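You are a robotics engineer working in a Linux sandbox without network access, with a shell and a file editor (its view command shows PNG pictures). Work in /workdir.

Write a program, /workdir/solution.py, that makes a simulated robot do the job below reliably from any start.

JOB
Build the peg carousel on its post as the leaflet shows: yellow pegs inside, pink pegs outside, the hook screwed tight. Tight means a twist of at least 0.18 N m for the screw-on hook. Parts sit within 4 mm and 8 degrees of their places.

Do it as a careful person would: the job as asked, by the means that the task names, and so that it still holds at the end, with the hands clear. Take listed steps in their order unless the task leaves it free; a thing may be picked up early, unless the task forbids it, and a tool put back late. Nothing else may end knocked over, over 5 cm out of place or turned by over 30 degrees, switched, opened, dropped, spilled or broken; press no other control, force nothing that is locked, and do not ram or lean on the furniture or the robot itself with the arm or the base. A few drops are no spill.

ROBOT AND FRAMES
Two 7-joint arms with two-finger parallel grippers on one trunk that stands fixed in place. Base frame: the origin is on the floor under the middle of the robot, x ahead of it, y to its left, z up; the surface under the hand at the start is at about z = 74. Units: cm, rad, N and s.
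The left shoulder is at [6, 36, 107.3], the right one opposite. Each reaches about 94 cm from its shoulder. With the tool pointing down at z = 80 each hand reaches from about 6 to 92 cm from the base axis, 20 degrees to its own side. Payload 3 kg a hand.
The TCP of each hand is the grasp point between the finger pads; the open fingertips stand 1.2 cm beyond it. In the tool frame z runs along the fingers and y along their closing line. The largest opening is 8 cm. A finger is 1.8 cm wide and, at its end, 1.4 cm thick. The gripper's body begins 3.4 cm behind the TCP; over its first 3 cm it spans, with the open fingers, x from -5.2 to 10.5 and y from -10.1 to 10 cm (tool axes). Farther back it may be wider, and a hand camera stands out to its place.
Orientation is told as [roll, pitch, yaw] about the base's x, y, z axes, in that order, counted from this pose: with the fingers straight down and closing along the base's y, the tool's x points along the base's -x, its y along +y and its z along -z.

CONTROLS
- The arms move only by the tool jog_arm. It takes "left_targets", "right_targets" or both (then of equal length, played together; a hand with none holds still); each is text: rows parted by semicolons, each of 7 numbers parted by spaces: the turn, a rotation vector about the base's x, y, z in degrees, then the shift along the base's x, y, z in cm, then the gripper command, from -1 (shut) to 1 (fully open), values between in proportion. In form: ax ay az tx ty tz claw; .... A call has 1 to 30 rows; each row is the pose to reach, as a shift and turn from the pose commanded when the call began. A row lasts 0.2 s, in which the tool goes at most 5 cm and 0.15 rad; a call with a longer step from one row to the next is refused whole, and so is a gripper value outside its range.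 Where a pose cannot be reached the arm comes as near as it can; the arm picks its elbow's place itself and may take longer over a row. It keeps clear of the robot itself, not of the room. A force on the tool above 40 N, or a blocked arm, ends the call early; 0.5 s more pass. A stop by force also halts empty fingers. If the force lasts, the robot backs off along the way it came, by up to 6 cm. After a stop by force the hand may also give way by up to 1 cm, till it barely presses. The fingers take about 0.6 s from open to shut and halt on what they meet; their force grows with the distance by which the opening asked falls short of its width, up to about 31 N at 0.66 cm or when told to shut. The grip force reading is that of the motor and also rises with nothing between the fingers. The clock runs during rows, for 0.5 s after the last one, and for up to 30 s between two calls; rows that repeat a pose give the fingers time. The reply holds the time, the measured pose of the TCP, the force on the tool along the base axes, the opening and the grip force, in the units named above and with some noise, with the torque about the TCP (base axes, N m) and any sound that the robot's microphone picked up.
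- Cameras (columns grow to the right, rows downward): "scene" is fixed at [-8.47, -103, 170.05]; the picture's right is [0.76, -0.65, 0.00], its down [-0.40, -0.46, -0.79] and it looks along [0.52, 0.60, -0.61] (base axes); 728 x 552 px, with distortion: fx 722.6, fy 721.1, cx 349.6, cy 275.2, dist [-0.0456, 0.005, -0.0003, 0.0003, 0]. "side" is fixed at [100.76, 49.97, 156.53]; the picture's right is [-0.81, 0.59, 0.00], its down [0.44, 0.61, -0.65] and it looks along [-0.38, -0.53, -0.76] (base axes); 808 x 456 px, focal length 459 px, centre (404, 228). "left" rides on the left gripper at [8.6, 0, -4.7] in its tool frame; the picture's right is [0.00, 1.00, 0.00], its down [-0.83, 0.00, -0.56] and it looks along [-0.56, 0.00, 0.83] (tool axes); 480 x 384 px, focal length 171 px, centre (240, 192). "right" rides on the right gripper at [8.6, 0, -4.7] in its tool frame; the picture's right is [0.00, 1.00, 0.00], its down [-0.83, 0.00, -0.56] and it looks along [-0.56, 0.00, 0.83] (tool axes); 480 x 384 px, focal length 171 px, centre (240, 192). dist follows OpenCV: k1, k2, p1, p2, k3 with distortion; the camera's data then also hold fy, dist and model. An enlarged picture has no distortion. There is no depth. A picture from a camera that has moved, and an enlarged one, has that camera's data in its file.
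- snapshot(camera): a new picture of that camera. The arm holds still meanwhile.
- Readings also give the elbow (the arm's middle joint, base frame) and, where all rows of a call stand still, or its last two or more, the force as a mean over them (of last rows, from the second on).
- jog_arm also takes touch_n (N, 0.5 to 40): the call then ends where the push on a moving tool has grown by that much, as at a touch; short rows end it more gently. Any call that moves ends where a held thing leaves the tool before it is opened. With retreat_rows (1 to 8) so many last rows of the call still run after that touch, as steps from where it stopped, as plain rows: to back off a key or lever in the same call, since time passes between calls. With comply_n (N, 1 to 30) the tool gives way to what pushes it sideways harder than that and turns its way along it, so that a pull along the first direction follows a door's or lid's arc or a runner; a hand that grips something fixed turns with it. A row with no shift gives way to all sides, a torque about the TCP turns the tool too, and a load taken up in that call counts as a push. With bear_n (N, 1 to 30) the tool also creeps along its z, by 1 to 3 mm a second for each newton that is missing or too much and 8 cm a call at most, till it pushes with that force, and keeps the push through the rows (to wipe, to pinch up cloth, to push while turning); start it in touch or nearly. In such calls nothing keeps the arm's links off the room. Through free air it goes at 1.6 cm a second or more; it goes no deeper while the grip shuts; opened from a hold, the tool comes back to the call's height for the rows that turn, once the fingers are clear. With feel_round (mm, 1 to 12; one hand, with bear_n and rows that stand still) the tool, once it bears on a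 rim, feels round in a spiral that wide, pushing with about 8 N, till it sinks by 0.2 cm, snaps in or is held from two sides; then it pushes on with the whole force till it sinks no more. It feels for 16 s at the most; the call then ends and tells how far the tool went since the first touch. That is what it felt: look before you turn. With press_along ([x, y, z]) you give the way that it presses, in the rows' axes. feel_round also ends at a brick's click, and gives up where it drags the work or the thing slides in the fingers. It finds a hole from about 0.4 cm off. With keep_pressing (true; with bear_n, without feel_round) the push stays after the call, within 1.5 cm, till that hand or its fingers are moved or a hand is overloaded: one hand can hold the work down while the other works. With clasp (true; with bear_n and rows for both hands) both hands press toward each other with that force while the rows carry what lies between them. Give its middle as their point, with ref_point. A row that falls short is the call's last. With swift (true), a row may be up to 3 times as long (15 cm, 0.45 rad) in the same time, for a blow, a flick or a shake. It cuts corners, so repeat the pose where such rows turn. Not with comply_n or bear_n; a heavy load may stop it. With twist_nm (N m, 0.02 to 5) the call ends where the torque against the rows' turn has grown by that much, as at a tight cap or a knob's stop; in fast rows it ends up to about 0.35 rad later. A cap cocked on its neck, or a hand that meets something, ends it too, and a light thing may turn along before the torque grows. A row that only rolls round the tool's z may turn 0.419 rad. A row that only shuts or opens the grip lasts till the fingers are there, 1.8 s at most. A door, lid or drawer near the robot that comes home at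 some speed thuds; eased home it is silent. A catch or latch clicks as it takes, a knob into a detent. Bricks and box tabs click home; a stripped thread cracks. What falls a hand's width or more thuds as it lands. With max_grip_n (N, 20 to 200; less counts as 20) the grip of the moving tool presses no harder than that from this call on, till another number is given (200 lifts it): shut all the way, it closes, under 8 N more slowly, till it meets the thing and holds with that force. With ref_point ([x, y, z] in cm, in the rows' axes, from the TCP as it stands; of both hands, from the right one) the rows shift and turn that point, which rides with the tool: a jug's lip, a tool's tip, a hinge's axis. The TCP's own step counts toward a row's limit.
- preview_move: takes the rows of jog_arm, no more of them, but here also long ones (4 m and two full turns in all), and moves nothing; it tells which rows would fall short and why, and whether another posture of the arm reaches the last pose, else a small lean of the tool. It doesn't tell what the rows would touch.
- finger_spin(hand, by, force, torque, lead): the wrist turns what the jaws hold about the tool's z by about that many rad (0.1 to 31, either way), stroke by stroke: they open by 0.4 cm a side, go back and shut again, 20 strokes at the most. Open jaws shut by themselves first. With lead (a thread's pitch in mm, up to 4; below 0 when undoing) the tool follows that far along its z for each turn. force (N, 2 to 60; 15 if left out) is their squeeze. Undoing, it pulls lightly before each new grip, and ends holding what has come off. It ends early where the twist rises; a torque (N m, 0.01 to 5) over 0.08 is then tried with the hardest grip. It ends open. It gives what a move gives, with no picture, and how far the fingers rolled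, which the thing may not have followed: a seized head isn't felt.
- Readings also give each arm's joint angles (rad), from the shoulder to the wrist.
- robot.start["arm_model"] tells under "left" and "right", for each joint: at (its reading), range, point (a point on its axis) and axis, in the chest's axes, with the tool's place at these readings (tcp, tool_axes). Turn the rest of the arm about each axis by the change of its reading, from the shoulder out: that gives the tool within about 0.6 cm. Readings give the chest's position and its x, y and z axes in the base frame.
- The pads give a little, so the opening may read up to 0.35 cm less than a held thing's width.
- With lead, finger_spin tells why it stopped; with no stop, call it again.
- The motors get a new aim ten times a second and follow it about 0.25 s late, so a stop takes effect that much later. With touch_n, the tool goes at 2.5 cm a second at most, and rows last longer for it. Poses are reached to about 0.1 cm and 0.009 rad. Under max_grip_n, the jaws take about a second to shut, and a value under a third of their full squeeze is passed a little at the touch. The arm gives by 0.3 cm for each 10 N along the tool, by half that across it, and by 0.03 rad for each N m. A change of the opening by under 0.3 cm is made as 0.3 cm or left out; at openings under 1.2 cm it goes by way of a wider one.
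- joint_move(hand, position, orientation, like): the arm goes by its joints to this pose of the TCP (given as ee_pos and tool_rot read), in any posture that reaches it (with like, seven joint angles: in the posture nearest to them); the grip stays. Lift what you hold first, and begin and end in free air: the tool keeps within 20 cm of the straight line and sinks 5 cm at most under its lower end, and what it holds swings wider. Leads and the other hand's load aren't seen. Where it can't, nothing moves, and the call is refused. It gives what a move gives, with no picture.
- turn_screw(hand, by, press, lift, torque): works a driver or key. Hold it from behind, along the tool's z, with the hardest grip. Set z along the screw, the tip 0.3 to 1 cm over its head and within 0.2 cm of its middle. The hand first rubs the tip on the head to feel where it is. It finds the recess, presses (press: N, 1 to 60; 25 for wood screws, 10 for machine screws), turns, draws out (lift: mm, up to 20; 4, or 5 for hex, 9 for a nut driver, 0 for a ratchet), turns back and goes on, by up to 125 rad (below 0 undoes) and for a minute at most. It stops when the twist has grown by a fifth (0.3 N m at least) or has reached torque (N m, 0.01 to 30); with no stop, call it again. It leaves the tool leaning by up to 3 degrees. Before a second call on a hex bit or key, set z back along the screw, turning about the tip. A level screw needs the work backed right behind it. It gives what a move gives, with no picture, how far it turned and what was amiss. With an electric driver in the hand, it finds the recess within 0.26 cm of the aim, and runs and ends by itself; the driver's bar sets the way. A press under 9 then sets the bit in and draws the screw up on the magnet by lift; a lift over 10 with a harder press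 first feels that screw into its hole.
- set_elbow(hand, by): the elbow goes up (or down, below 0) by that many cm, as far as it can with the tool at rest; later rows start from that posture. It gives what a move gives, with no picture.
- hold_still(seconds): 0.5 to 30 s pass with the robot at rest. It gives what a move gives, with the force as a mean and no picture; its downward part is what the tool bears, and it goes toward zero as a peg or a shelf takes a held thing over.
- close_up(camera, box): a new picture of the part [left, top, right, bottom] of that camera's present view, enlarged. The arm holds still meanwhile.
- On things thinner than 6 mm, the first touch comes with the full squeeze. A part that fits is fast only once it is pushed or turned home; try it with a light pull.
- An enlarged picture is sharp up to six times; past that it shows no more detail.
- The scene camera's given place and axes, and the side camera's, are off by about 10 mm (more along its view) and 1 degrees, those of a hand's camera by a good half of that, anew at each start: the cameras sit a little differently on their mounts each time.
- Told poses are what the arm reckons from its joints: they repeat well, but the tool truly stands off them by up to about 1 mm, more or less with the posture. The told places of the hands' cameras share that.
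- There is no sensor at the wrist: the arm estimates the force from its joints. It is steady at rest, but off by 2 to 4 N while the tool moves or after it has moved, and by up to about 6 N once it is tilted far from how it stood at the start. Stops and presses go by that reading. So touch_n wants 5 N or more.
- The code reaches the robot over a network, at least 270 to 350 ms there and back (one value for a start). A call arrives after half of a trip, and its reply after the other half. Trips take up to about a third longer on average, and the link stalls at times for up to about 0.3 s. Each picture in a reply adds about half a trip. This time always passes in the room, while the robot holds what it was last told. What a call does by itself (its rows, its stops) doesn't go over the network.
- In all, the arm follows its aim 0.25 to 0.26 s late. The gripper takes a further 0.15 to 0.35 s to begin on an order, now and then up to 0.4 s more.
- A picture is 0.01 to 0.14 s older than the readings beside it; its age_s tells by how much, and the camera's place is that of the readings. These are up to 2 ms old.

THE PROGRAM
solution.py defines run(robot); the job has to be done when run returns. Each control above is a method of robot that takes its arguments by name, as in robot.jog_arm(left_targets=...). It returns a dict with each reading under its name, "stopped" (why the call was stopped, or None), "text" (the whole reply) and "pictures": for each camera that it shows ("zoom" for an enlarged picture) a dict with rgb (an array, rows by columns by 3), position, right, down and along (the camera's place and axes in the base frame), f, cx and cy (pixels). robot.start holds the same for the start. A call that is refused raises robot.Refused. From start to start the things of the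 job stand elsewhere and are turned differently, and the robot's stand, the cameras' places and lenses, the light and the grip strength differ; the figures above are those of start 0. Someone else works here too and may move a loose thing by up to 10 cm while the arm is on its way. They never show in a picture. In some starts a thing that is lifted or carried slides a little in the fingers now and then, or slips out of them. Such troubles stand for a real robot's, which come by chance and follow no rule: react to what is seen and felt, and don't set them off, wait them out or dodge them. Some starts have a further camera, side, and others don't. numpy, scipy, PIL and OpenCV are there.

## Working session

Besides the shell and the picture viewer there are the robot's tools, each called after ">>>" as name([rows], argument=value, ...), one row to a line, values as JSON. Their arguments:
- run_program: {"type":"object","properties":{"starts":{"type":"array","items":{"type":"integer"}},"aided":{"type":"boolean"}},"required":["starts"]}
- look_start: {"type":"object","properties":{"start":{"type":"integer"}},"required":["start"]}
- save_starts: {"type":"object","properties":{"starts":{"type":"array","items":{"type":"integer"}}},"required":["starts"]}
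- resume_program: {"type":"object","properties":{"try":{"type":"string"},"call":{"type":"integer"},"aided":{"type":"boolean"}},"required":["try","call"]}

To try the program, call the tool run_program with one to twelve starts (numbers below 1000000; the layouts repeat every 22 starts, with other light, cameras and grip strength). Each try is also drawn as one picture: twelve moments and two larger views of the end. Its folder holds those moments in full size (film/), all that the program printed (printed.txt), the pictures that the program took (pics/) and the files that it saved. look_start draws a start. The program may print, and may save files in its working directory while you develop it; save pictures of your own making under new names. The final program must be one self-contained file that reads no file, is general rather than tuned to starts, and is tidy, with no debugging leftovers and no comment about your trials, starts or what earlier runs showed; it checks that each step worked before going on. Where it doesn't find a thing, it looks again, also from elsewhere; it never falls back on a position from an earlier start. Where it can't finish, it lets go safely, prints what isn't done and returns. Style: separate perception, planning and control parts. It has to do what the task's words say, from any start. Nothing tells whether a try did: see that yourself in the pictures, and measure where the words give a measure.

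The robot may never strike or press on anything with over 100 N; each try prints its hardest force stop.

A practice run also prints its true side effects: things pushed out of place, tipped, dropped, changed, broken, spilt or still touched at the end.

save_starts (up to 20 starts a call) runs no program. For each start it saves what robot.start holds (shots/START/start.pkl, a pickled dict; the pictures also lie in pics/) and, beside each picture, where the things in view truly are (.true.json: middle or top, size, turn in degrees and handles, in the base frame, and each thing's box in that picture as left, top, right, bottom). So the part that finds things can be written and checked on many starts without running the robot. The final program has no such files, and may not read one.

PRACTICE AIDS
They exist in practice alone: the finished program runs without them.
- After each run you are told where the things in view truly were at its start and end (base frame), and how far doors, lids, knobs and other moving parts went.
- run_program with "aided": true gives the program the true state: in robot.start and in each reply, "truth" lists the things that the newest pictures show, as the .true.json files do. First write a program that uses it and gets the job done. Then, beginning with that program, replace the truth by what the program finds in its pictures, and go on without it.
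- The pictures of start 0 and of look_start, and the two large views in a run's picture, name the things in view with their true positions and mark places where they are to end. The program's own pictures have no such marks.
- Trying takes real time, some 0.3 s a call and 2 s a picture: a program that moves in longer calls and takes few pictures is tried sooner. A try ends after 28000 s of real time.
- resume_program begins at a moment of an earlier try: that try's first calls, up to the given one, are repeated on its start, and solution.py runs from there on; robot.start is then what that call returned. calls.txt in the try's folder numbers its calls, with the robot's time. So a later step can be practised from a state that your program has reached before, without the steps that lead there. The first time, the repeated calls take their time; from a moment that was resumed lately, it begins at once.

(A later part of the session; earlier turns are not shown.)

```bash
cd /workdir; ls; wc -l src/*.py; cat solution.py; ls runs | tail -20
```

```text
backup
data
dev
pics
runs
shots
solution.py
src
start0
   284 src/a_geometry.py
    85 src/b_shapes.py
   369 src/c_fit.py
   336 src/d_find.py
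   165 src/e_kinematics.py
   130 src/f_room.py
   496 src/g_plan.py
   124 src/h_control.py
   327 src/i_skills.py
   108 src/j_job.py
  2424 total
exec(open('/workdir/dev/x.py').read()); exec(open('/workdir/dev/trace.py').read())
_cal=Scene.calibrate
def cal(self,vs,cams):
    global VS; VS=vs; _cal(self,vs,cams)
Scene.calibrate=cal
def run(robot):
    STOP[0]=lambda job:job.surveyed and job.scene.missing() in ([],job.given_up_on)
    job=dev_run(robot); rig=job.worker.rig
    n=[n for n in range(22) if np.allclose(Fake(n).start['left_ee_pos'],robot.start['left_ee_pos'],atol=.2)][0]
    pickle.dump([('station' if i in(2,3) else 'x','left' if v.camera is rig.cameras['left'] else 'right',dict(rgb=v.rgb,position=v.told[:3,3],right=v.told[:3,0],down=v.told[:3,1],along=v.told[:3,2],f=v.f,cx=v.centre[0],cy=v.centre[1]),[b.at for b in v.blockers]) for i,v in enumerate(VS)],open('/workdir/data/survey_%d.pkl'%n,'wb'))
    pickle.dump(STATES[-1],open('/workdir/data/state_%d.pkl'%n,'wb'))
    report(n,rig,job.scene)
022_start4
022_start5
022_start6
022_start7
022_start8
022_start9
023_start0
024_start0
025_start10
025_start12
025_start13
025_start14
025_start15
025_start16
025_start17
025_start18
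025_start19
025_start20
025_start5
025_start9
```

>>> run_program(starts=[5])

```text
start 5: the program ran to its end; ended at 92 s after 34 calls; force stops 0; side effects: none; picture: runs/026_start5/film.png
truly, at the start (base frame, cm): carousel hub middle [38.5, 21.4, 77.7], turned 13.0 degrees; carousel arm middle [46.2, -16.2, 75.4], turned -30.0 degrees; carousel arm middle [51.6, -48.3, 75.4], turned 177.0 degrees; carousel arm middle [62.6, -19.9, 75.4], turned -147.0 degrees; carousel arm middle [39.7, -28.5, 75.4], turned -161.0 degrees; carousel arm middle [66.8, -5.6, 75.4], turned -108.0 degrees; carousel arm middle [41.1, -2.6, 75.4], turned 87.0 degrees; swivel peg middle [42.8, 38.3, 74.8], turned 79.0 degrees; swivel peg middle [70.9, 21.1, 74.8], turned -75.0 degrees; swivel peg middle [70.3, 26.4, 74.8], turned 176.0 degrees; swivel peg middle [49.4, 6.5, 74.8], turned -39.0 degrees; swivel peg middle [55.5, -3.8, 75.8], turned 172.0 degrees; swivel peg middle [55.6, 11.4, 74.8], turned -53.0 degrees; swivel peg middle [63.6, 1.6, 74.8], turned 161.0 degrees; swivel peg middle [60.0, 43.1, 74.8], turned -2.0 degrees; swivel peg middle [48.7, 0.9, 75.8], turned 124.0 degrees
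truly, at the end (base frame, cm): carousel hub middle [38.5, 21.4, 77.7], turned 13.0 degrees; carousel arm middle [46.2, -16.2, 75.4], turned -30.0 degrees; carousel arm middle [51.6, -48.3, 75.4], turned 177.0 degrees; carousel arm middle [62.6, -19.9, 75.4], turned -147.0 degrees; carousel arm middle [39.7, -28.5, 75.4], turned -161.0 degrees; carousel arm middle [66.8, -5.6, 75.4], turned -108.0 degrees; carousel arm middle [41.1, -2.6, 75.4], turned 87.0 degrees; swivel peg middle [42.8, 38.3, 74.8], turned 79.0 degrees; swivel peg middle [70.9, 21.1, 74.8], turned -75.0 degrees; swivel peg middle [70.3, 26.4, 74.8], turned 176.0 degrees; swivel peg middle [49.4, 6.5, 74.8], turned -39.0 degrees; swivel peg middle [55.5, -3.8, 75.8], turned 172.0 degrees; swivel peg middle [55.6, 11.4, 74.8], turned -53.0 degrees; swivel peg middle [63.6, 1.6, 74.8], turned 161.0 degrees; swivel peg middle [60.0, 43.1, 74.8], turned -2.0 degrees; swivel peg middle [48.7, 0.9, 75.8], turned 124.0 degrees
undone ['1 x hub to mount', '6 x arm to mount'] real 100 s
5 miss [] err med 0.07 max 2.02 worst agree 0.78 yellow peg post ([52.9, 0.0], 179.9) 0s
```

>>> run_program(starts=[9,10,12,13,14,15,16,17,18,19,20,21])

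```text
start 9: the program ran to its end; ended at 170 s after 65 calls; force stops 0; side effects: none; picture: runs/027_start9/film.png
truly, at the start (base frame, cm): carousel hub middle [60.1, -11.9, 77.7], turned 162.0 degrees; carousel arm middle [35.0, -22.7, 75.4], turned 68.0 degrees; carousel arm middle [72.8, -15.5, 75.4], turned 62.0 degrees; carousel arm middle [44.9, -32.8, 75.4], turned -84.0 degrees; carousel arm middle [67.4, -32.3, 75.4], turned -166.0 degrees; carousel arm middle [50.2, -55.5, 75.4], turned 123.0 degrees; carousel arm middle [37.9, -7.4, 75.4], turned -97.0 degrees; swivel peg middle [56.3, 29.4, 74.8], turned 79.0 degrees; swivel peg middle [40.3, 22.8, 74.8], turned -76.0 degrees; swivel peg middle [69.6, 2.3, 74.8], turned 31.0 degrees; swivel peg middle [38.4, 18.4, 74.8], turned -65.0 degrees; swivel peg middle [52.6, 34.5, 74.8], turned 78.0 degrees; swivel peg middle [35.5, 11.0, 74.8], turned 98.0 degrees; swivel peg middle [48.2, 8.5, 74.8], turned 61.0 degrees; swivel peg middle [71.9, 8.0, 74.8], turned 73.0 degrees; swivel peg middle [71.2, 33.4, 74.8], turned 8.0 degrees
truly, at the end (base frame, cm): carousel hub middle [60.1, -11.9, 77.7], turned 162.0 degrees; carousel arm middle [35.0, -22.7, 75.4], turned 68.0 degrees; carousel arm middle [72.8, -15.5, 75.4], turned 62.0 degrees; carousel arm middle [44.9, -32.8, 75.4], turned -84.0 degrees; carousel arm middle [67.4, -32.3, 75.4], turned -166.0 degrees; carousel arm middle [50.2, -55.5, 75.4], turned 123.0 degrees; carousel arm middle [37.9, -7.4, 75.4], turned -97.0 degrees; swivel peg middle [56.3, 29.4, 74.8], turned 79.0 degrees; swivel peg middle [40.3, 22.8, 74.8], turned -76.0 degrees; swivel peg middle [69.6, 2.3, 74.8], turned 31.0 degrees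; swivel peg middle [38.4, 18.4, 74.8], turned -65.0 degrees; swivel peg middle [52.6, 34.5, 74.8], turned 78.0 degrees; swivel peg middle [35.5, 11.0, 74.8], turned 98.0 degrees; swivel peg middle [48.2, 8.5, 74.8], turned 61.0 degrees; swivel peg middle [71.9, 8.0, 74.8], turned 73.0 degrees; swivel peg middle [69.3, 18.9, 74.8], turned 179.0 degrees
undone ['1 x hub to mount', '6 x arm to mount'] real 633 s
9 miss [] err med 0.08 max 0.16 worst agree 0.78 yellow peg post ([53.0, -10.0], -179.9) 0s

start 10: the program did not end by itself; ended at 65 s after 31 calls; force stops 0; side effects: none; picture: runs/027_start10/film.png
truly, at the start (base frame, cm): carousel hub middle [55.3, -8.9, 77.7], turned -6.0 degrees; carousel arm middle [27.1, -35.9, 75.4], turned 49.0 degrees; carousel arm middle [33.3, -60.5, 75.4], turned 152.0 degrees; carousel arm middle [48.5, -43.8, 75.4], turned -99.0 degrees; carousel arm middle [54.4, -22.8, 75.4], turned -116.0 degrees; carousel arm middle [36.3, -33.1, 75.4], turned -96.0 degrees; carousel arm middle [26.4, -20.4, 75.4], turned -88.0 degrees; swivel peg middle [23.5, -1.7, 74.8], turned -53.0 degrees; swivel peg middle [64.7, 19.5, 74.8], turned 4.0 degrees; swivel peg middle [27.0, -8.9, 74.8], turned -130.0 degrees; swivel peg middle [44.2, 24.6, 74.8], turned -81.0 degrees; swivel peg middle [31.4, 14.6, 74.8], turned 90.0 degrees; swivel peg middle [35.5, -1.7, 74.8], turned -159.0 degrees; swivel peg middle [59.6, 4.9, 74.8], turned 174.0 degrees; swivel peg middle [32.1, -9.9, 74.8], turned -40.0 degrees; swivel peg middle [39.1, -9.9, 74.8], turned 65.0 degrees
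truly, at the end (base frame, cm): carousel hub middle [55.3, -8.9, 77.7], turned -6.0 degrees; carousel arm middle [27.1, -35.9, 75.4], turned 49.0 degrees; carousel arm middle [33.3, -60.5, 75.4], turned 152.0 degrees; carousel arm middle [48.5, -43.8, 75.4], turned -99.0 degrees; carousel arm middle [54.4, -22.8, 75.4], turned -116.0 degrees; carousel arm middle [36.3, -33.1, 75.4], turned -96.0 degrees; carousel arm middle [26.4, -20.4, 75.4], turned -88.0 degrees; swivel peg middle [23.5, -1.7, 74.8], turned -53.0 degrees; swivel peg middle [64.7, 19.5, 74.8], turned 4.0 degrees; swivel peg middle [27.0, -8.9, 74.8], turned -130.0 degrees; swivel peg middle [44.2, 24.6, 74.8], turned -81.0 degrees; swivel peg middle [31.4, 14.6, 74.8], turned 90.0 degrees; swivel peg middle [35.5, -1.7, 74.8], turned -159.0 degrees; swivel peg middle [59.6, 4.9, 74.8], turned 174.0 degrees; swivel peg middle [32.1, -9.9, 74.8], turned -40.0 degrees; swivel peg middle [39.1, -9.9, 74.8], turned 65.0 degrees

start 12: the program ran to its end; ended at 65 s after 32 calls; force stops 0; side effects: none; picture: runs/027_start12/film.png
truly, at the start (base frame, cm): carousel hub middle [52.6, -10.5, 77.7], turned -62.0 degrees; carousel arm middle [42.8, -60.0, 75.4], turned -63.0 degrees; carousel arm middle [51.3, -45.2, 75.4], turned -179.0 degrees; carousel arm middle [56.8, -33.0, 75.4], turned 8.0 degrees; carousel arm middle [77.8, -58.5, 75.4], turned 95.0 degrees; carousel arm middle [64.2, -46.6, 75.4], turned -62.0 degrees; carousel arm middle [41.1, -27.0, 75.4], turned 97.0 degrees; swivel peg middle [56.8, -20.3, 75.7], turned -65.0 degrees; swivel peg middle [70.6, -23.9, 74.8], turned -59.0 degrees; swivel peg middle [39.8, 2.4, 74.8], turned -55.0 degrees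; swivel peg middle [67.2, -5.2, 74.8], turned 63.0 degrees; swivel peg middle [71.2, 5.0, 78.4], turned 14.0 degrees; swivel peg middle [75.9, -26.2, 74.8], turned -100.0 degrees; swivel peg middle [42.7, -1.4, 74.8], turned 141.0 degrees; swivel peg middle [69.8, 17.8, 74.8], turned -176.0 degrees; swivel peg middle [63.7, -24.1, 74.8], turned 176.0 degrees
truly, at the end (base frame, cm): carousel hub middle [52.6, -10.5, 77.7], turned -62.0 degrees; carousel arm middle [42.8, -60.0, 75.4], turned -63.0 degrees; carousel arm middle [51.3, -45.2, 75.4], turned -179.0 degrees; carousel arm middle [56.8, -33.0, 75.4], turned 8.0 degrees; carousel arm middle [77.8, -58.5, 75.4], turned 95.0 degrees; carousel arm middle [64.2, -46.6, 75.4], turned -62.0 degrees; carousel arm middle [41.1, -27.0, 75.4], turned 97.0 degrees; swivel peg middle [56.8, -20.3, 75.7], turned -65.0 degrees; swivel peg middle [70.6, -23.9, 74.8], turned -59.0 degrees; swivel peg middle [39.8, 2.4, 74.8], turned -55.0 degrees; swivel peg middle [67.2, -5.2, 74.8], turned 63.0 degrees; swivel peg middle [71.2, 5.0, 78.4], turned 14.0 degrees; swivel peg middle [75.9, -26.2, 74.8], turned -100.0 degrees; swivel peg middle [42.7, -1.4, 74.8], turned 141.0 degrees; swivel peg middle [69.8, 17.8, 74.8], turned -176.0 degrees; swivel peg middle [63.7, -24.1, 74.8], turned 176.0 degrees
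undone ['1 x hub to mount', '6 x arm to mount'] real 527 s
12 miss [] err med 0.10 max 0.17 worst agree 0.84 arm post ([58.0, -25.0], 180.0) 0s

start 13: the program ran to its end; ended at 69 s after 33 calls; force stops 0; side effects: none; picture: runs/027_start13/film.png
truly, at the start (base frame, cm): carousel hub middle [50.8, 28.8, 77.7], turned 131.0 degrees; carousel arm middle [47.9, -20.1, 75.4], turned -75.0 degrees; carousel arm middle [61.9, -19.5, 75.4], turned -55.0 degrees; carousel arm middle [74.7, -25.1, 75.4], turned 122.0 degrees; carousel arm middle [58.3, -31.3, 75.4], turned 10.0 degrees; carousel arm middle [48.7, -3.4, 75.4], turned 158.0 degrees; carousel arm middle [49.3, 10.3, 75.4], turned 26.0 degrees; swivel peg middle [65.8, 43.4, 74.8], turned 150.0 degrees; swivel peg middle [64.4, 15.6, 74.8], turned 32.0 degrees; swivel peg middle [61.2, 5.1, 75.1], turned -102.0 degrees; swivel peg middle [75.7, 9.0, 74.8], turned -73.0 degrees; swivel peg middle [76.3, -5.8, 74.8], turned -144.0 degrees; swivel peg middle [85.3, 31.0, 74.8], turned -79.0 degrees; swivel peg middle [77.5, 3.2, 74.8], turned -72.0 degrees; swivel peg middle [73.4, 17.0, 74.8], turned 151.0 degrees; swivel peg middle [69.0, 8.2, 74.8], turned 20.0 degrees
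truly, at the end (base frame, cm): carousel hub middle [50.8, 28.8, 77.7], turned 131.0 degrees; carousel arm middle [47.9, -20.1, 75.4], turned -75.0 degrees; carousel arm middle [61.9, -19.5, 75.4], turned -55.0 degrees; carousel arm middle [74.7, -25.1, 75.4], turned 122.0 degrees; carousel arm middle [58.3, -31.3, 75.4], turned 10.0 degrees; carousel arm middle [48.7, -3.4, 75.4], turned 158.0 degrees; carousel arm middle [49.3, 10.3, 75.4], turned 26.0 degrees; swivel peg middle [65.8, 43.4, 74.8], turned 150.0 degrees; swivel peg middle [64.4, 15.6, 74.8], turned 32.0 degrees; swivel peg middle [61.2, 5.1, 75.1], turned -102.0 degrees; swivel peg middle [75.7, 9.0, 74.8], turned -73.0 degrees; swivel peg middle [76.3, -5.8, 74.8], turned -144.0 degrees; swivel peg middle [85.3, 31.0, 74.8], turned -79.0 degrees; swivel peg middle [77.5, 3.2, 74.8], turned -72.0 degrees; swivel peg middle [73.4, 17.0, 74.8], turned 151.0 degrees; swivel peg middle [69.0, 8.2, 74.8], turned 20.0 degrees
undone ['1 x hub to mount', '6 x arm to mount'] real 577 s
13 miss [] err med 0.08 max 0.24 worst agree 0.58 pink peg post ([63.0, 0.0], -0.1) 0s

start 14: the program ran to its end; ended at 61 s after 31 calls; force stops 0; side effects: none; picture: runs/027_start14/film.png
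truly, at the start (base frame, cm): carousel hub middle [36.8, 4.1, 77.7], turned 176.0 degrees; carousel arm middle [41.7, -38.0, 75.4], turned 114.0 degrees; carousel arm middle [59.8, -33.3, 75.4], turned -99.0 degrees; carousel arm middle [42.6, -52.2, 75.4], turned -26.0 degrees; carousel arm middle [71.1, -18.6, 75.4], turned -83.0 degrees; carousel arm middle [68.4, -34.4, 75.4], turned -94.0 degrees; carousel arm middle [38.0, -27.5, 75.4], turned -6.0 degrees; swivel peg middle [45.4, 9.5, 74.8], turned -6.0 degrees; swivel peg middle [71.3, 13.7, 74.8], turned 37.0 degrees; swivel peg middle [58.3, 18.6, 74.8], turned -104.0 degrees; swivel peg middle [37.8, 14.0, 74.8], turned -32.0 degrees; swivel peg middle [58.6, -11.5, 74.8], turned -49.0 degrees; swivel peg middle [50.4, 20.5, 74.8], turned 173.0 degrees; swivel peg middle [52.0, -12.7, 75.1], turned -133.0 degrees; swivel peg middle [62.7, -1.6, 74.8], turned 75.0 degrees; swivel peg middle [49.8, -7.1, 74.8], turned 67.0 degrees
truly, at the end (base frame, cm): carousel hub middle [36.8, 4.1, 77.7], turned 176.0 degrees; carousel arm middle [41.7, -38.0, 75.4], turned 114.0 degrees; carousel arm middle [59.8, -33.3, 75.4], turned -99.0 degrees; carousel arm middle [42.6, -52.2, 75.4], turned -26.0 degrees; carousel arm middle [71.1, -18.6, 75.4], turned -83.0 degrees; carousel arm middle [68.4, -34.4, 75.4], turned -94.0 degrees; carousel arm middle [38.0, -27.5, 75.4], turned -6.0 degrees; swivel peg middle [45.4, 9.5, 74.8], turned -6.0 degrees; swivel peg middle [71.3, 13.7, 74.8], turned 37.0 degrees; swivel peg middle [37.8, 14.0, 74.8], turned -32.0 degrees; swivel peg middle [58.6, -11.5, 74.8], turned -49.0 degrees; swivel peg middle [50.4, 20.5, 74.8], turned 173.0 degrees; swivel peg middle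 [52.0, -12.7, 75.1], turned -133.0 degrees; swivel peg middle [62.7, -1.6, 74.8], turned 75.0 degrees; swivel peg middle [49.8, -7.1, 74.8], turned 67.0 degrees; swivel peg middle [42.3, -6.5, 74.8], turned 105.0 degrees
undone ['1 x hub to mount', '6 x arm to mount'] real 567 s
14 miss [] err med 0.10 max 0.19 worst agree 0.78 yellow peg post ([53.0, -20.0], 179.9) 0s

start 15: the program ran to its end; ended at 61 s after 31 calls; force stops 0; side effects: none; picture: runs/027_start15/film.png
truly, at the start (base frame, cm): carousel hub middle [31.5, -6.5, 77.7], turned 24.0 degrees; carousel arm middle [30.6, -42.9, 75.4], turned -86.0 degrees; carousel arm middle [62.5, -60.3, 75.4], turned -135.0 degrees; carousel arm middle [37.9, -66.6, 75.4], turned 159.0 degrees; carousel arm middle [47.8, -56.0, 75.4], turned -39.0 degrees; carousel arm middle [53.5, -76.5, 75.4], turned 165.0 degrees; carousel arm middle [34.4, -22.7, 75.4], turned -117.0 degrees; swivel peg middle [49.9, -18.1, 74.8], turned 95.0 degrees; swivel peg middle [68.2, -12.1, 74.9], turned 70.0 degrees; swivel peg middle [58.5, 14.9, 74.8], turned 44.0 degrees; swivel peg middle [61.5, 1.9, 74.8], turned 2.0 degrees; swivel peg middle [56.7, -14.1, 74.8], turned -146.0 degrees; swivel peg middle [57.6, -22.5, 74.8], turned -75.0 degrees; swivel peg middle [50.2, -28.9, 74.9], turned -167.0 degrees; swivel peg middle [59.6, -3.7, 74.8], turned -2.0 degrees; swivel peg middle [60.8, -19.3, 74.8], turned 87.0 degrees
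truly, at the end (base frame, cm): carousel hub middle [31.5, -6.5, 77.7], turned 24.0 degrees; carousel arm middle [30.6, -42.9, 75.4], turned -86.0 degrees; carousel arm middle [62.5, -60.3, 75.4], turned -135.0 degrees; carousel arm middle [37.9, -66.6, 75.4], turned 159.0 degrees; carousel arm middle [47.8, -56.0, 75.4], turned -39.0 degrees; carousel arm middle [53.5, -76.5, 75.4], turned 165.0 degrees; carousel arm middle [34.4, -22.7, 75.4], turned -117.0 degrees; swivel peg middle [49.9, -18.1, 74.8], turned 95.0 degrees; swivel peg middle [68.2, -12.1, 74.9], turned 70.0 degrees; swivel peg middle [58.5, 14.9, 74.8], turned 44.0 degrees; swivel peg middle [61.5, 1.9, 74.8], turned 2.0 degrees; swivel peg middle [56.7, -14.1, 74.8], turned -146.0 degrees; swivel peg middle [57.6, -22.5, 74.8], turned -75.0 degrees; swivel peg middle [50.2, -28.9, 74.9], turned -167.0 degrees; swivel peg middle [59.6, -3.7, 74.8], turned -2.0 degrees; swivel peg middle [60.8, -19.3, 74.8], turned 87.0 degrees
undone ['1 x hub to mount', '6 x arm to mount'] real 560 s
15 miss [] err med 0.13 max 0.21 worst agree 0.78 yellow peg post ([42.9, -29.9], -180.0) 0s

start 16: the program ran to its end; ended at 204 s after 77 calls; force stops 0; side effects: none; picture: runs/027_start16/film.png
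truly, at the start (base frame, cm): carousel hub middle [43.1, 31.9, 77.7], turned -11.0 degrees; carousel arm middle [72.9, -35.6, 75.4], turned 78.0 degrees; carousel arm middle [47.4, -25.6, 75.4], turned -104.0 degrees; carousel arm middle [70.4, -4.7, 75.4], turned 0.0 degrees; carousel arm middle [66.6, -49.0, 75.4], turned -86.0 degrees; carousel arm middle [65.9, -16.0, 75.4], turned -94.0 degrees; carousel arm middle [60.8, 3.7, 75.4], turned -45.0 degrees; swivel peg middle [39.5, 2.2, 74.8], turned -72.0 degrees; swivel peg middle [72.6, 14.7, 74.8], turned -90.0 degrees; swivel peg middle [75.9, 21.9, 74.8], turned -16.0 degrees; swivel peg middle [72.2, 3.4, 74.8], turned -134.0 degrees; swivel peg middle [54.3, 39.9, 74.8], turned 23.0 degrees; swivel peg middle [55.1, -7.2, 75.9], turned -178.0 degrees; swivel peg middle [58.3, 12.1, 74.8], turned 167.0 degrees; swivel peg middle [58.9, 34.0, 74.8], turned 80.0 degrees; swivel peg middle [38.8, 11.2, 74.8], turned -133.0 degrees
truly, at the end (base frame, cm): carousel hub middle [43.1, 31.9, 77.7], turned -11.0 degrees; carousel arm middle [72.9, -35.6, 75.4], turned 78.0 degrees; carousel arm middle [47.4, -25.6, 75.4], turned -104.0 degrees; carousel arm middle [70.4, -4.7, 75.4], turned 0.0 degrees; carousel arm middle [66.6, -49.0, 75.4], turned -86.0 degrees; carousel arm middle [65.9, -16.0, 75.4], turned -94.0 degrees; carousel arm middle [60.8, 3.7, 75.4], turned -45.0 degrees; swivel peg middle [39.5, 2.2, 74.8], turned -72.0 degrees; swivel peg middle [72.6, 14.7, 74.8], turned -90.0 degrees; swivel peg middle [75.9, 21.9, 74.8], turned -16.0 degrees; swivel peg middle [72.2, 3.4, 74.8], turned -134.0 degrees; swivel peg middle [54.3, 39.9, 74.8], turned 23.0 degrees; swivel peg middle [55.1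, -7.2, 75.9], turned -178.0 degrees; swivel peg middle [58.3, 12.1, 74.8], turned 167.0 degrees; swivel peg middle [58.9, 34.0, 74.8], turned 80.0 degrees; swivel peg middle [38.8, 11.2, 74.8], turned -133.0 degrees
undone ['1 x hub to mount', '6 x arm to mount'] real 661 s
16 miss [('yellow peg', 1)] err med 0.08 max 11.68 worst agree 0.85 yellow peg post ([58.0, -5.0], -0.0) 0s

start 17: the program ran to its end; ended at 139 s after 62 calls; force stops 0; side effects: none; picture: runs/027_start17/film.png
truly, at the start (base frame, cm): carousel hub middle [42.4, 15.8, 77.7], turned 4.0 degrees; carousel arm middle [42.5, -25.8, 75.4], turned 58.0 degrees; carousel arm middle [69.1, -10.5, 75.4], turned -80.0 degrees; carousel arm middle [48.3, -46.8, 75.4], turned -71.0 degrees; carousel arm middle [62.1, -26.1, 75.4], turned -172.0 degrees; carousel arm middle [82.2, -45.0, 75.4], turned -104.0 degrees; carousel arm middle [46.4, -4.0, 75.4], turned 63.0 degrees; swivel peg middle [55.3, 9.1, 74.8], turned 45.0 degrees; swivel peg middle [79.6, 26.7, 74.8], turned 157.0 degrees; swivel peg middle [72.1, 15.4, 74.8], turned 100.0 degrees; swivel peg middle [73.7, 7.7, 74.8], turned -11.0 degrees; swivel peg middle [76.3, 31.0, 74.8], turned -7.0 degrees; swivel peg middle [58.5, 3.8, 74.8], turned -62.0 degrees; swivel peg middle [67.9, 6.8, 74.8], turned 108.0 degrees; swivel peg middle [75.5, 21.3, 74.8], turned 170.0 degrees; swivel peg middle [51.6, 32.7, 74.8], turned 2.0 degrees
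truly, at the end (base frame, cm): carousel hub middle [42.4, 15.8, 77.7], turned 4.0 degrees; carousel arm middle [42.5, -25.8, 75.4], turned 58.0 degrees; carousel arm middle [69.1, -10.5, 75.4], turned -80.0 degrees; carousel arm middle [48.3, -46.8, 75.4], turned -71.0 degrees; carousel arm middle [62.1, -26.1, 75.4], turned -172.0 degrees; carousel arm middle [82.2, -45.0, 75.4], turned -104.0 degrees; carousel arm middle [46.4, -4.0, 75.4], turned 63.0 degrees; swivel peg middle [55.3, 9.1, 74.8], turned 45.0 degrees; swivel peg middle [79.6, 26.7, 74.8], turned 157.0 degrees; swivel peg middle [72.1, 15.4, 74.8], turned 100.0 degrees; swivel peg middle [73.7, 7.7, 74.8], turned -11.0 degrees; swivel peg middle [76.3, 31.0, 74.8], turned -7.0 degrees; swivel peg middle [58.5, 3.8, 74.8], turned -62.0 degrees; swivel peg middle [67.9, 6.8, 74.8], turned 108.0 degrees; swivel peg middle [75.5, 21.3, 74.8], turned 170.0 degrees; swivel peg middle [51.6, 32.7, 74.8], turned 2.0 degrees
undone ['1 x hub to mount', '6 x arm to mount'] real 627 s
17 miss [] err med 0.11 max 0.25 worst agree 0.79 arm post ([58.0, -4.9], 179.9) 0s

start 18: the program ran to its end; ended at 83 s after 38 calls; force stops 0; side effects: none; picture: runs/027_start18/film.png
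truly, at the start (base frame, cm): carousel hub middle [50.5, 9.5, 77.7], turned -134.0 degrees; carousel arm middle [48.8, -29.6, 75.4], turned 175.0 degrees; carousel arm middle [78.0, -18.2, 75.4], turned 175.0 degrees; carousel arm middle [50.3, -16.6, 75.4], turned 11.0 degrees; carousel arm middle [65.6, -29.1, 75.4], turned -23.0 degrees; carousel arm middle [69.3, -47.7, 75.4], turned -9.0 degrees; carousel arm middle [53.7, -5.5, 75.4], turned -159.0 degrees; swivel peg middle [72.2, 5.3, 74.8], turned 156.0 degrees; swivel peg middle [73.0, 1.8, 74.8], turned 108.0 degrees; swivel peg middle [57.4, 24.2, 74.8], turned -22.0 degrees; swivel peg middle [79.3, 17.5, 74.8], turned 11.0 degrees; swivel peg middle [73.5, -8.9, 74.8], turned -49.0 degrees; swivel peg middle [42.6, -5.1, 74.9], turned -132.0 degrees; swivel peg middle [67.3, 4.6, 74.8], turned 129.0 degrees; swivel peg middle [84.7, 16.2, 74.8], turned -118.0 degrees; swivel peg middle [80.6, 30.7, 74.8], turned -163.0 degrees
truly, at the end (base frame, cm): carousel hub middle [50.5, 9.5, 77.7], turned -134.0 degrees; carousel arm middle [48.8, -29.6, 75.4], turned 175.0 degrees; carousel arm middle [78.0, -18.2, 75.4], turned 175.0 degrees; carousel arm middle [50.3, -16.6, 75.4], turned 11.0 degrees; carousel arm middle [65.6, -29.1, 75.4], turned -23.0 degrees; carousel arm middle [69.3, -47.7, 75.4], turned -9.0 degrees; carousel arm middle [53.7, -5.5, 75.4], turned -159.0 degrees; swivel peg middle [72.2, 5.3, 74.8], turned 156.0 degrees; swivel peg middle [73.0, 1.8, 74.8], turned 108.0 degrees; swivel peg middle [57.4, 24.2, 74.8], turned -22.0 degrees; swivel peg middle [79.3, 17.5, 74.8], turned 11.0 degrees; swivel peg middle [73.5, -8.9, 74.8], turned -49.0 degrees; swivel peg middle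 [42.6, -5.1, 74.9], turned -132.0 degrees; swivel peg middle [67.3, 4.6, 74.8], turned 129.0 degrees; swivel peg middle [84.7, 16.2, 74.8], turned -118.0 degrees; swivel peg middle [80.6, 30.7, 74.8], turned -163.0 degrees
undone ['1 x hub to mount', '6 x arm to mount'] real 594 s
18 miss [] err med 0.09 max 3.00 worst agree 0.74 yellow peg post ([62.9, -10.0], 180.0) 0s

start 19: the program ran to its end; ended at 62 s after 31 calls; force stops 0; side effects: none; picture: runs/027_start19/film.png
truly, at the start (base frame, cm): carousel hub middle [46.4, -11.8, 77.7], turned 72.0 degrees; carousel arm middle [56.0, -38.7, 75.4], turned -178.0 degrees; carousel arm middle [45.8, -52.8, 75.4], turned -137.0 degrees; carousel arm middle [40.2, -24.9, 75.4], turned -28.0 degrees; carousel arm middle [68.8, -6.8, 75.4], turned -171.0 degrees; carousel arm middle [61.1, -28.4, 75.4], turned -70.0 degrees; carousel arm middle [38.7, 3.8, 75.4], turned -36.0 degrees; swivel peg middle [57.2, 9.9, 74.8], turned 40.0 degrees; swivel peg middle [75.8, 14.6, 74.8], turned 171.0 degrees; swivel peg middle [42.8, 27.9, 74.8], turned 175.0 degrees; swivel peg middle [44.2, 23.4, 74.8], turned -13.0 degrees; swivel peg middle [73.1, 32.1, 74.8], turned 4.0 degrees; swivel peg middle [36.3, 15.1, 74.8], turned -30.0 degrees; swivel peg middle [32.9, -5.5, 74.8], turned 176.0 degrees; swivel peg middle [56.0, 2.4, 74.8], turned 178.0 degrees; swivel peg middle [42.5, 14.9, 74.8], turned 125.0 degrees
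truly, at the end (base frame, cm): carousel hub middle [46.4, -11.8, 77.7], turned 72.0 degrees; carousel arm middle [56.0, -38.7, 75.4], turned -178.0 degrees; carousel arm middle [45.8, -52.8, 75.4], turned -137.0 degrees; carousel arm middle [40.2, -24.9, 75.4], turned -28.0 degrees; carousel arm middle [68.8, -6.8, 75.4], turned -171.0 degrees; carousel arm middle [61.1, -28.4, 75.4], turned -70.0 degrees; carousel arm middle [38.7, 3.8, 75.4], turned -36.0 degrees; swivel peg middle [57.2, 9.9, 74.8], turned 40.0 degrees; swivel peg middle [75.8, 14.6, 74.8], turned 171.0 degrees; swivel peg middle [42.8, 27.9, 74.8], turned 175.0 degrees; swivel peg middle [44.2, 23.4, 74.8], turned -13.0 degrees; swivel peg middle [73.1, 32.1, 74.8], turned 4.0 degrees; swivel peg middle [36.3, 15.1, 74.8], turned -30.0 degrees; swivel peg middle [32.9, -5.5, 74.8], turned 176.0 degrees; swivel peg middle [56.0, 2.4, 74.8], turned 178.0 degrees; swivel peg middle [42.5, 14.9, 74.8], turned 125.0 degrees
undone ['1 x hub to mount', '6 x arm to mount'] real 570 s
19 miss [] err med 0.11 max 0.20 worst agree 0.77 pink peg post ([53.0, -9.9], 0.2) 0s

start 20: the program crashed; ended at 810 s after 338 calls; force stops 0; side effects: none; picture: runs/027_start20/film.png
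truly, at the start (base frame, cm): carousel hub middle [28.1, 21.5, 77.7], turned 90.0 degrees; carousel arm middle [29.3, -14.0, 75.4], turned 101.0 degrees; carousel arm middle [50.4, -4.2, 75.4], turned -79.0 degrees; carousel arm middle [53.5, -19.5, 75.4], turned 67.0 degrees; carousel arm middle [42.4, -32.8, 75.4], turned -128.0 degrees; carousel arm middle [62.2, 10.3, 75.4], turned 91.0 degrees; carousel arm middle [36.8, -5.6, 75.4], turned -86.0 degrees; swivel peg middle [39.6, 50.2, 74.8], turned -86.0 degrees; swivel peg middle [48.0, 28.0, 74.8], turned 170.0 degrees; swivel peg middle [43.7, 29.3, 74.8], turned -70.0 degrees; swivel peg middle [31.9, 41.9, 74.8], turned 141.0 degrees; swivel peg middle [42.0, 21.2, 74.8], turned 44.0 degrees; swivel peg middle [64.2, 28.2, 74.8], turned -152.0 degrees; swivel peg middle [56.3, 28.9, 74.8], turned -135.0 degrees; swivel peg middle [57.4, 24.1, 74.8], turned -80.0 degrees; swivel peg middle [57.7, 50.5, 74.9], turned -85.0 degrees
truly, at the end (base frame, cm): carousel hub middle [28.1, 21.5, 77.7], turned 90.0 degrees; carousel arm middle [29.3, -14.0, 75.4], turned 101.0 degrees; carousel arm middle [50.4, -4.2, 75.4], turned -79.0 degrees; carousel arm middle [53.5, -19.5, 75.4], turned 67.0 degrees; carousel arm middle [42.4, -32.8, 75.4], turned -128.0 degrees; carousel arm middle [62.2, 10.3, 75.4], turned 91.0 degrees; carousel arm middle [36.8, -5.6, 75.4], turned -86.0 degrees; swivel peg middle [39.6, 50.2, 74.8], turned -86.0 degrees; swivel peg middle [48.0, 28.0, 74.8], turned 170.0 degrees; swivel peg middle [43.7, 29.3, 74.8], turned -70.0 degrees; swivel peg middle [31.9, 41.9, 74.8], turned 141.0 degrees; swivel peg middle [42.0, 21.2, 74.8], turned 44.0 degrees; swivel peg middle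 [64.2, 28.2, 74.8], turned -152.0 degrees; swivel peg middle [56.3, 28.9, 74.8], turned -135.0 degrees; swivel peg middle [57.4, 24.1, 74.8], turned -80.0 degrees; swivel peg middle [57.7, 50.5, 74.9], turned -85.0 degrees
Trying again: joint_move was refused: it found no way there; nothing moved.
Trying again: joint_move was refused: it found no way there; nothing moved.
Trying again: joint_move was refused: it found no way there; nothing moved.
Trying again: joint_move was refused: it found no way there; nothing moved.
Trying again: joint_move was refused: it found no way there; nothing moved.
Trying again: joint_move was refused: it found no way there; nothing moved.
Trying again: joint_move was refused: it found no way there; nothing moved.
Trying again: joint_move was refused: it found no way there; nothing moved.
Trying again: joint_move was refused: it found no way there; nothing moved.
Trying again: joint_move was refused: it found no way there; nothing moved.
Trying again: joint_move was refused: it found no way there; nothing moved.
Trying again: joint_move was refused: it found no way there; nothing moved.
undone ['1 x hub to mount', '6 x arm to mount'] real 780 s
Traceback (most recent call last):
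  File "solution.py", line 10, in run
    pickle.dump([('station' if i in(2,3) else 'x','left' if v.camera is rig.cameras['left'] else 'right',dict(rgb=v.rgb,position=v.told[:3,3],right=v.told[:3,0],down=v.told[:3,1],along=v.told[:3,2],f=v.f,cx=v.centre[0],cy=v.centre[1]),[b.at for b in v.blockers]) for i,v in enumerate(VS)],open('/workdir/data/survey_%d.pkl'%n,'wb'))
                                                                                                                                                                                                                                                                                            ^^
NameError: name 'VS' is not defined

start 21: the program ran to its end; ended at 60 s after 31 calls; force stops 0; side effects: none; picture: runs/027_start21/film.png
truly, at the start (base frame, cm): carousel hub middle [46.0, 22.7, 77.7], turned -164.0 degrees; carousel arm middle [42.0, -17.2, 75.4], turned -90.0 degrees; carousel arm middle [46.3, -5.9, 75.4], turned 90.0 degrees; carousel arm middle [57.3, -40.9, 75.4], turned -162.0 degrees; carousel arm middle [53.2, -32.0, 75.4], turned -11.0 degrees; carousel arm middle [72.9, -31.5, 75.4], turned -138.0 degrees; carousel arm middle [39.6, -1.7, 75.4], turned -80.0 degrees; swivel peg middle [48.0, 9.1, 74.8], turned 135.0 degrees; swivel peg middle [66.0, 2.0, 74.8], turned 138.0 degrees; swivel peg middle [60.6, 38.3, 74.8], turned 90.0 degrees; swivel peg middle [64.1, 8.4, 74.8], turned -100.0 degrees; swivel peg middle [76.2, 28.0, 74.8], turned 150.0 degrees; swivel peg middle [49.8, 34.2, 74.8], turned 77.0 degrees; swivel peg middle [36.1, 13.8, 74.8], turned 23.0 degrees; swivel peg middle [68.2, -13.9, 74.8], turned -108.0 degrees; swivel peg middle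 [78.0, 35.4, 74.8], turned -47.0 degrees
truly, at the end (base frame, cm): carousel hub middle [46.0, 22.7, 77.7], turned -164.0 degrees; carousel arm middle [42.0, -17.2, 75.4], turned -90.0 degrees; carousel arm middle [46.3, -5.9, 75.4], turned 90.0 degrees; carousel arm middle [57.3, -40.9, 75.4], turned -162.0 degrees; carousel arm middle [53.2, -32.0, 75.4], turned -11.0 degrees; carousel arm middle [72.9, -31.5, 75.4], turned -138.0 degrees; carousel arm middle [39.6, -1.7, 75.4], turned -80.0 degrees; swivel peg middle [48.0, 9.1, 74.8], turned 135.0 degrees; swivel peg middle [66.0, 2.0, 74.8], turned 138.0 degrees; swivel peg middle [60.6, 38.3, 74.8], turned 90.0 degrees; swivel peg middle [64.1, 8.4, 74.8], turned -100.0 degrees; swivel peg middle [76.2, 28.0, 74.8], turned 150.0 degrees; swivel peg middle [49.8, 34.2, 74.8], turned 77.0 degrees; swivel peg middle [36.1, 13.8, 74.8], turned 23.0 degrees; swivel peg middle [68.2, -13.9, 74.8], turned -108.0 degrees; swivel peg middle [52.5, 4.1, 74.8], turned 95.0 degrees
undone ['1 x hub to mount', '6 x arm to mount'] real 575 s
21 miss [] err med 0.09 max 0.25 worst agree 0.82 pink peg post ([58.0, -5.0], 0.1) 0s
```

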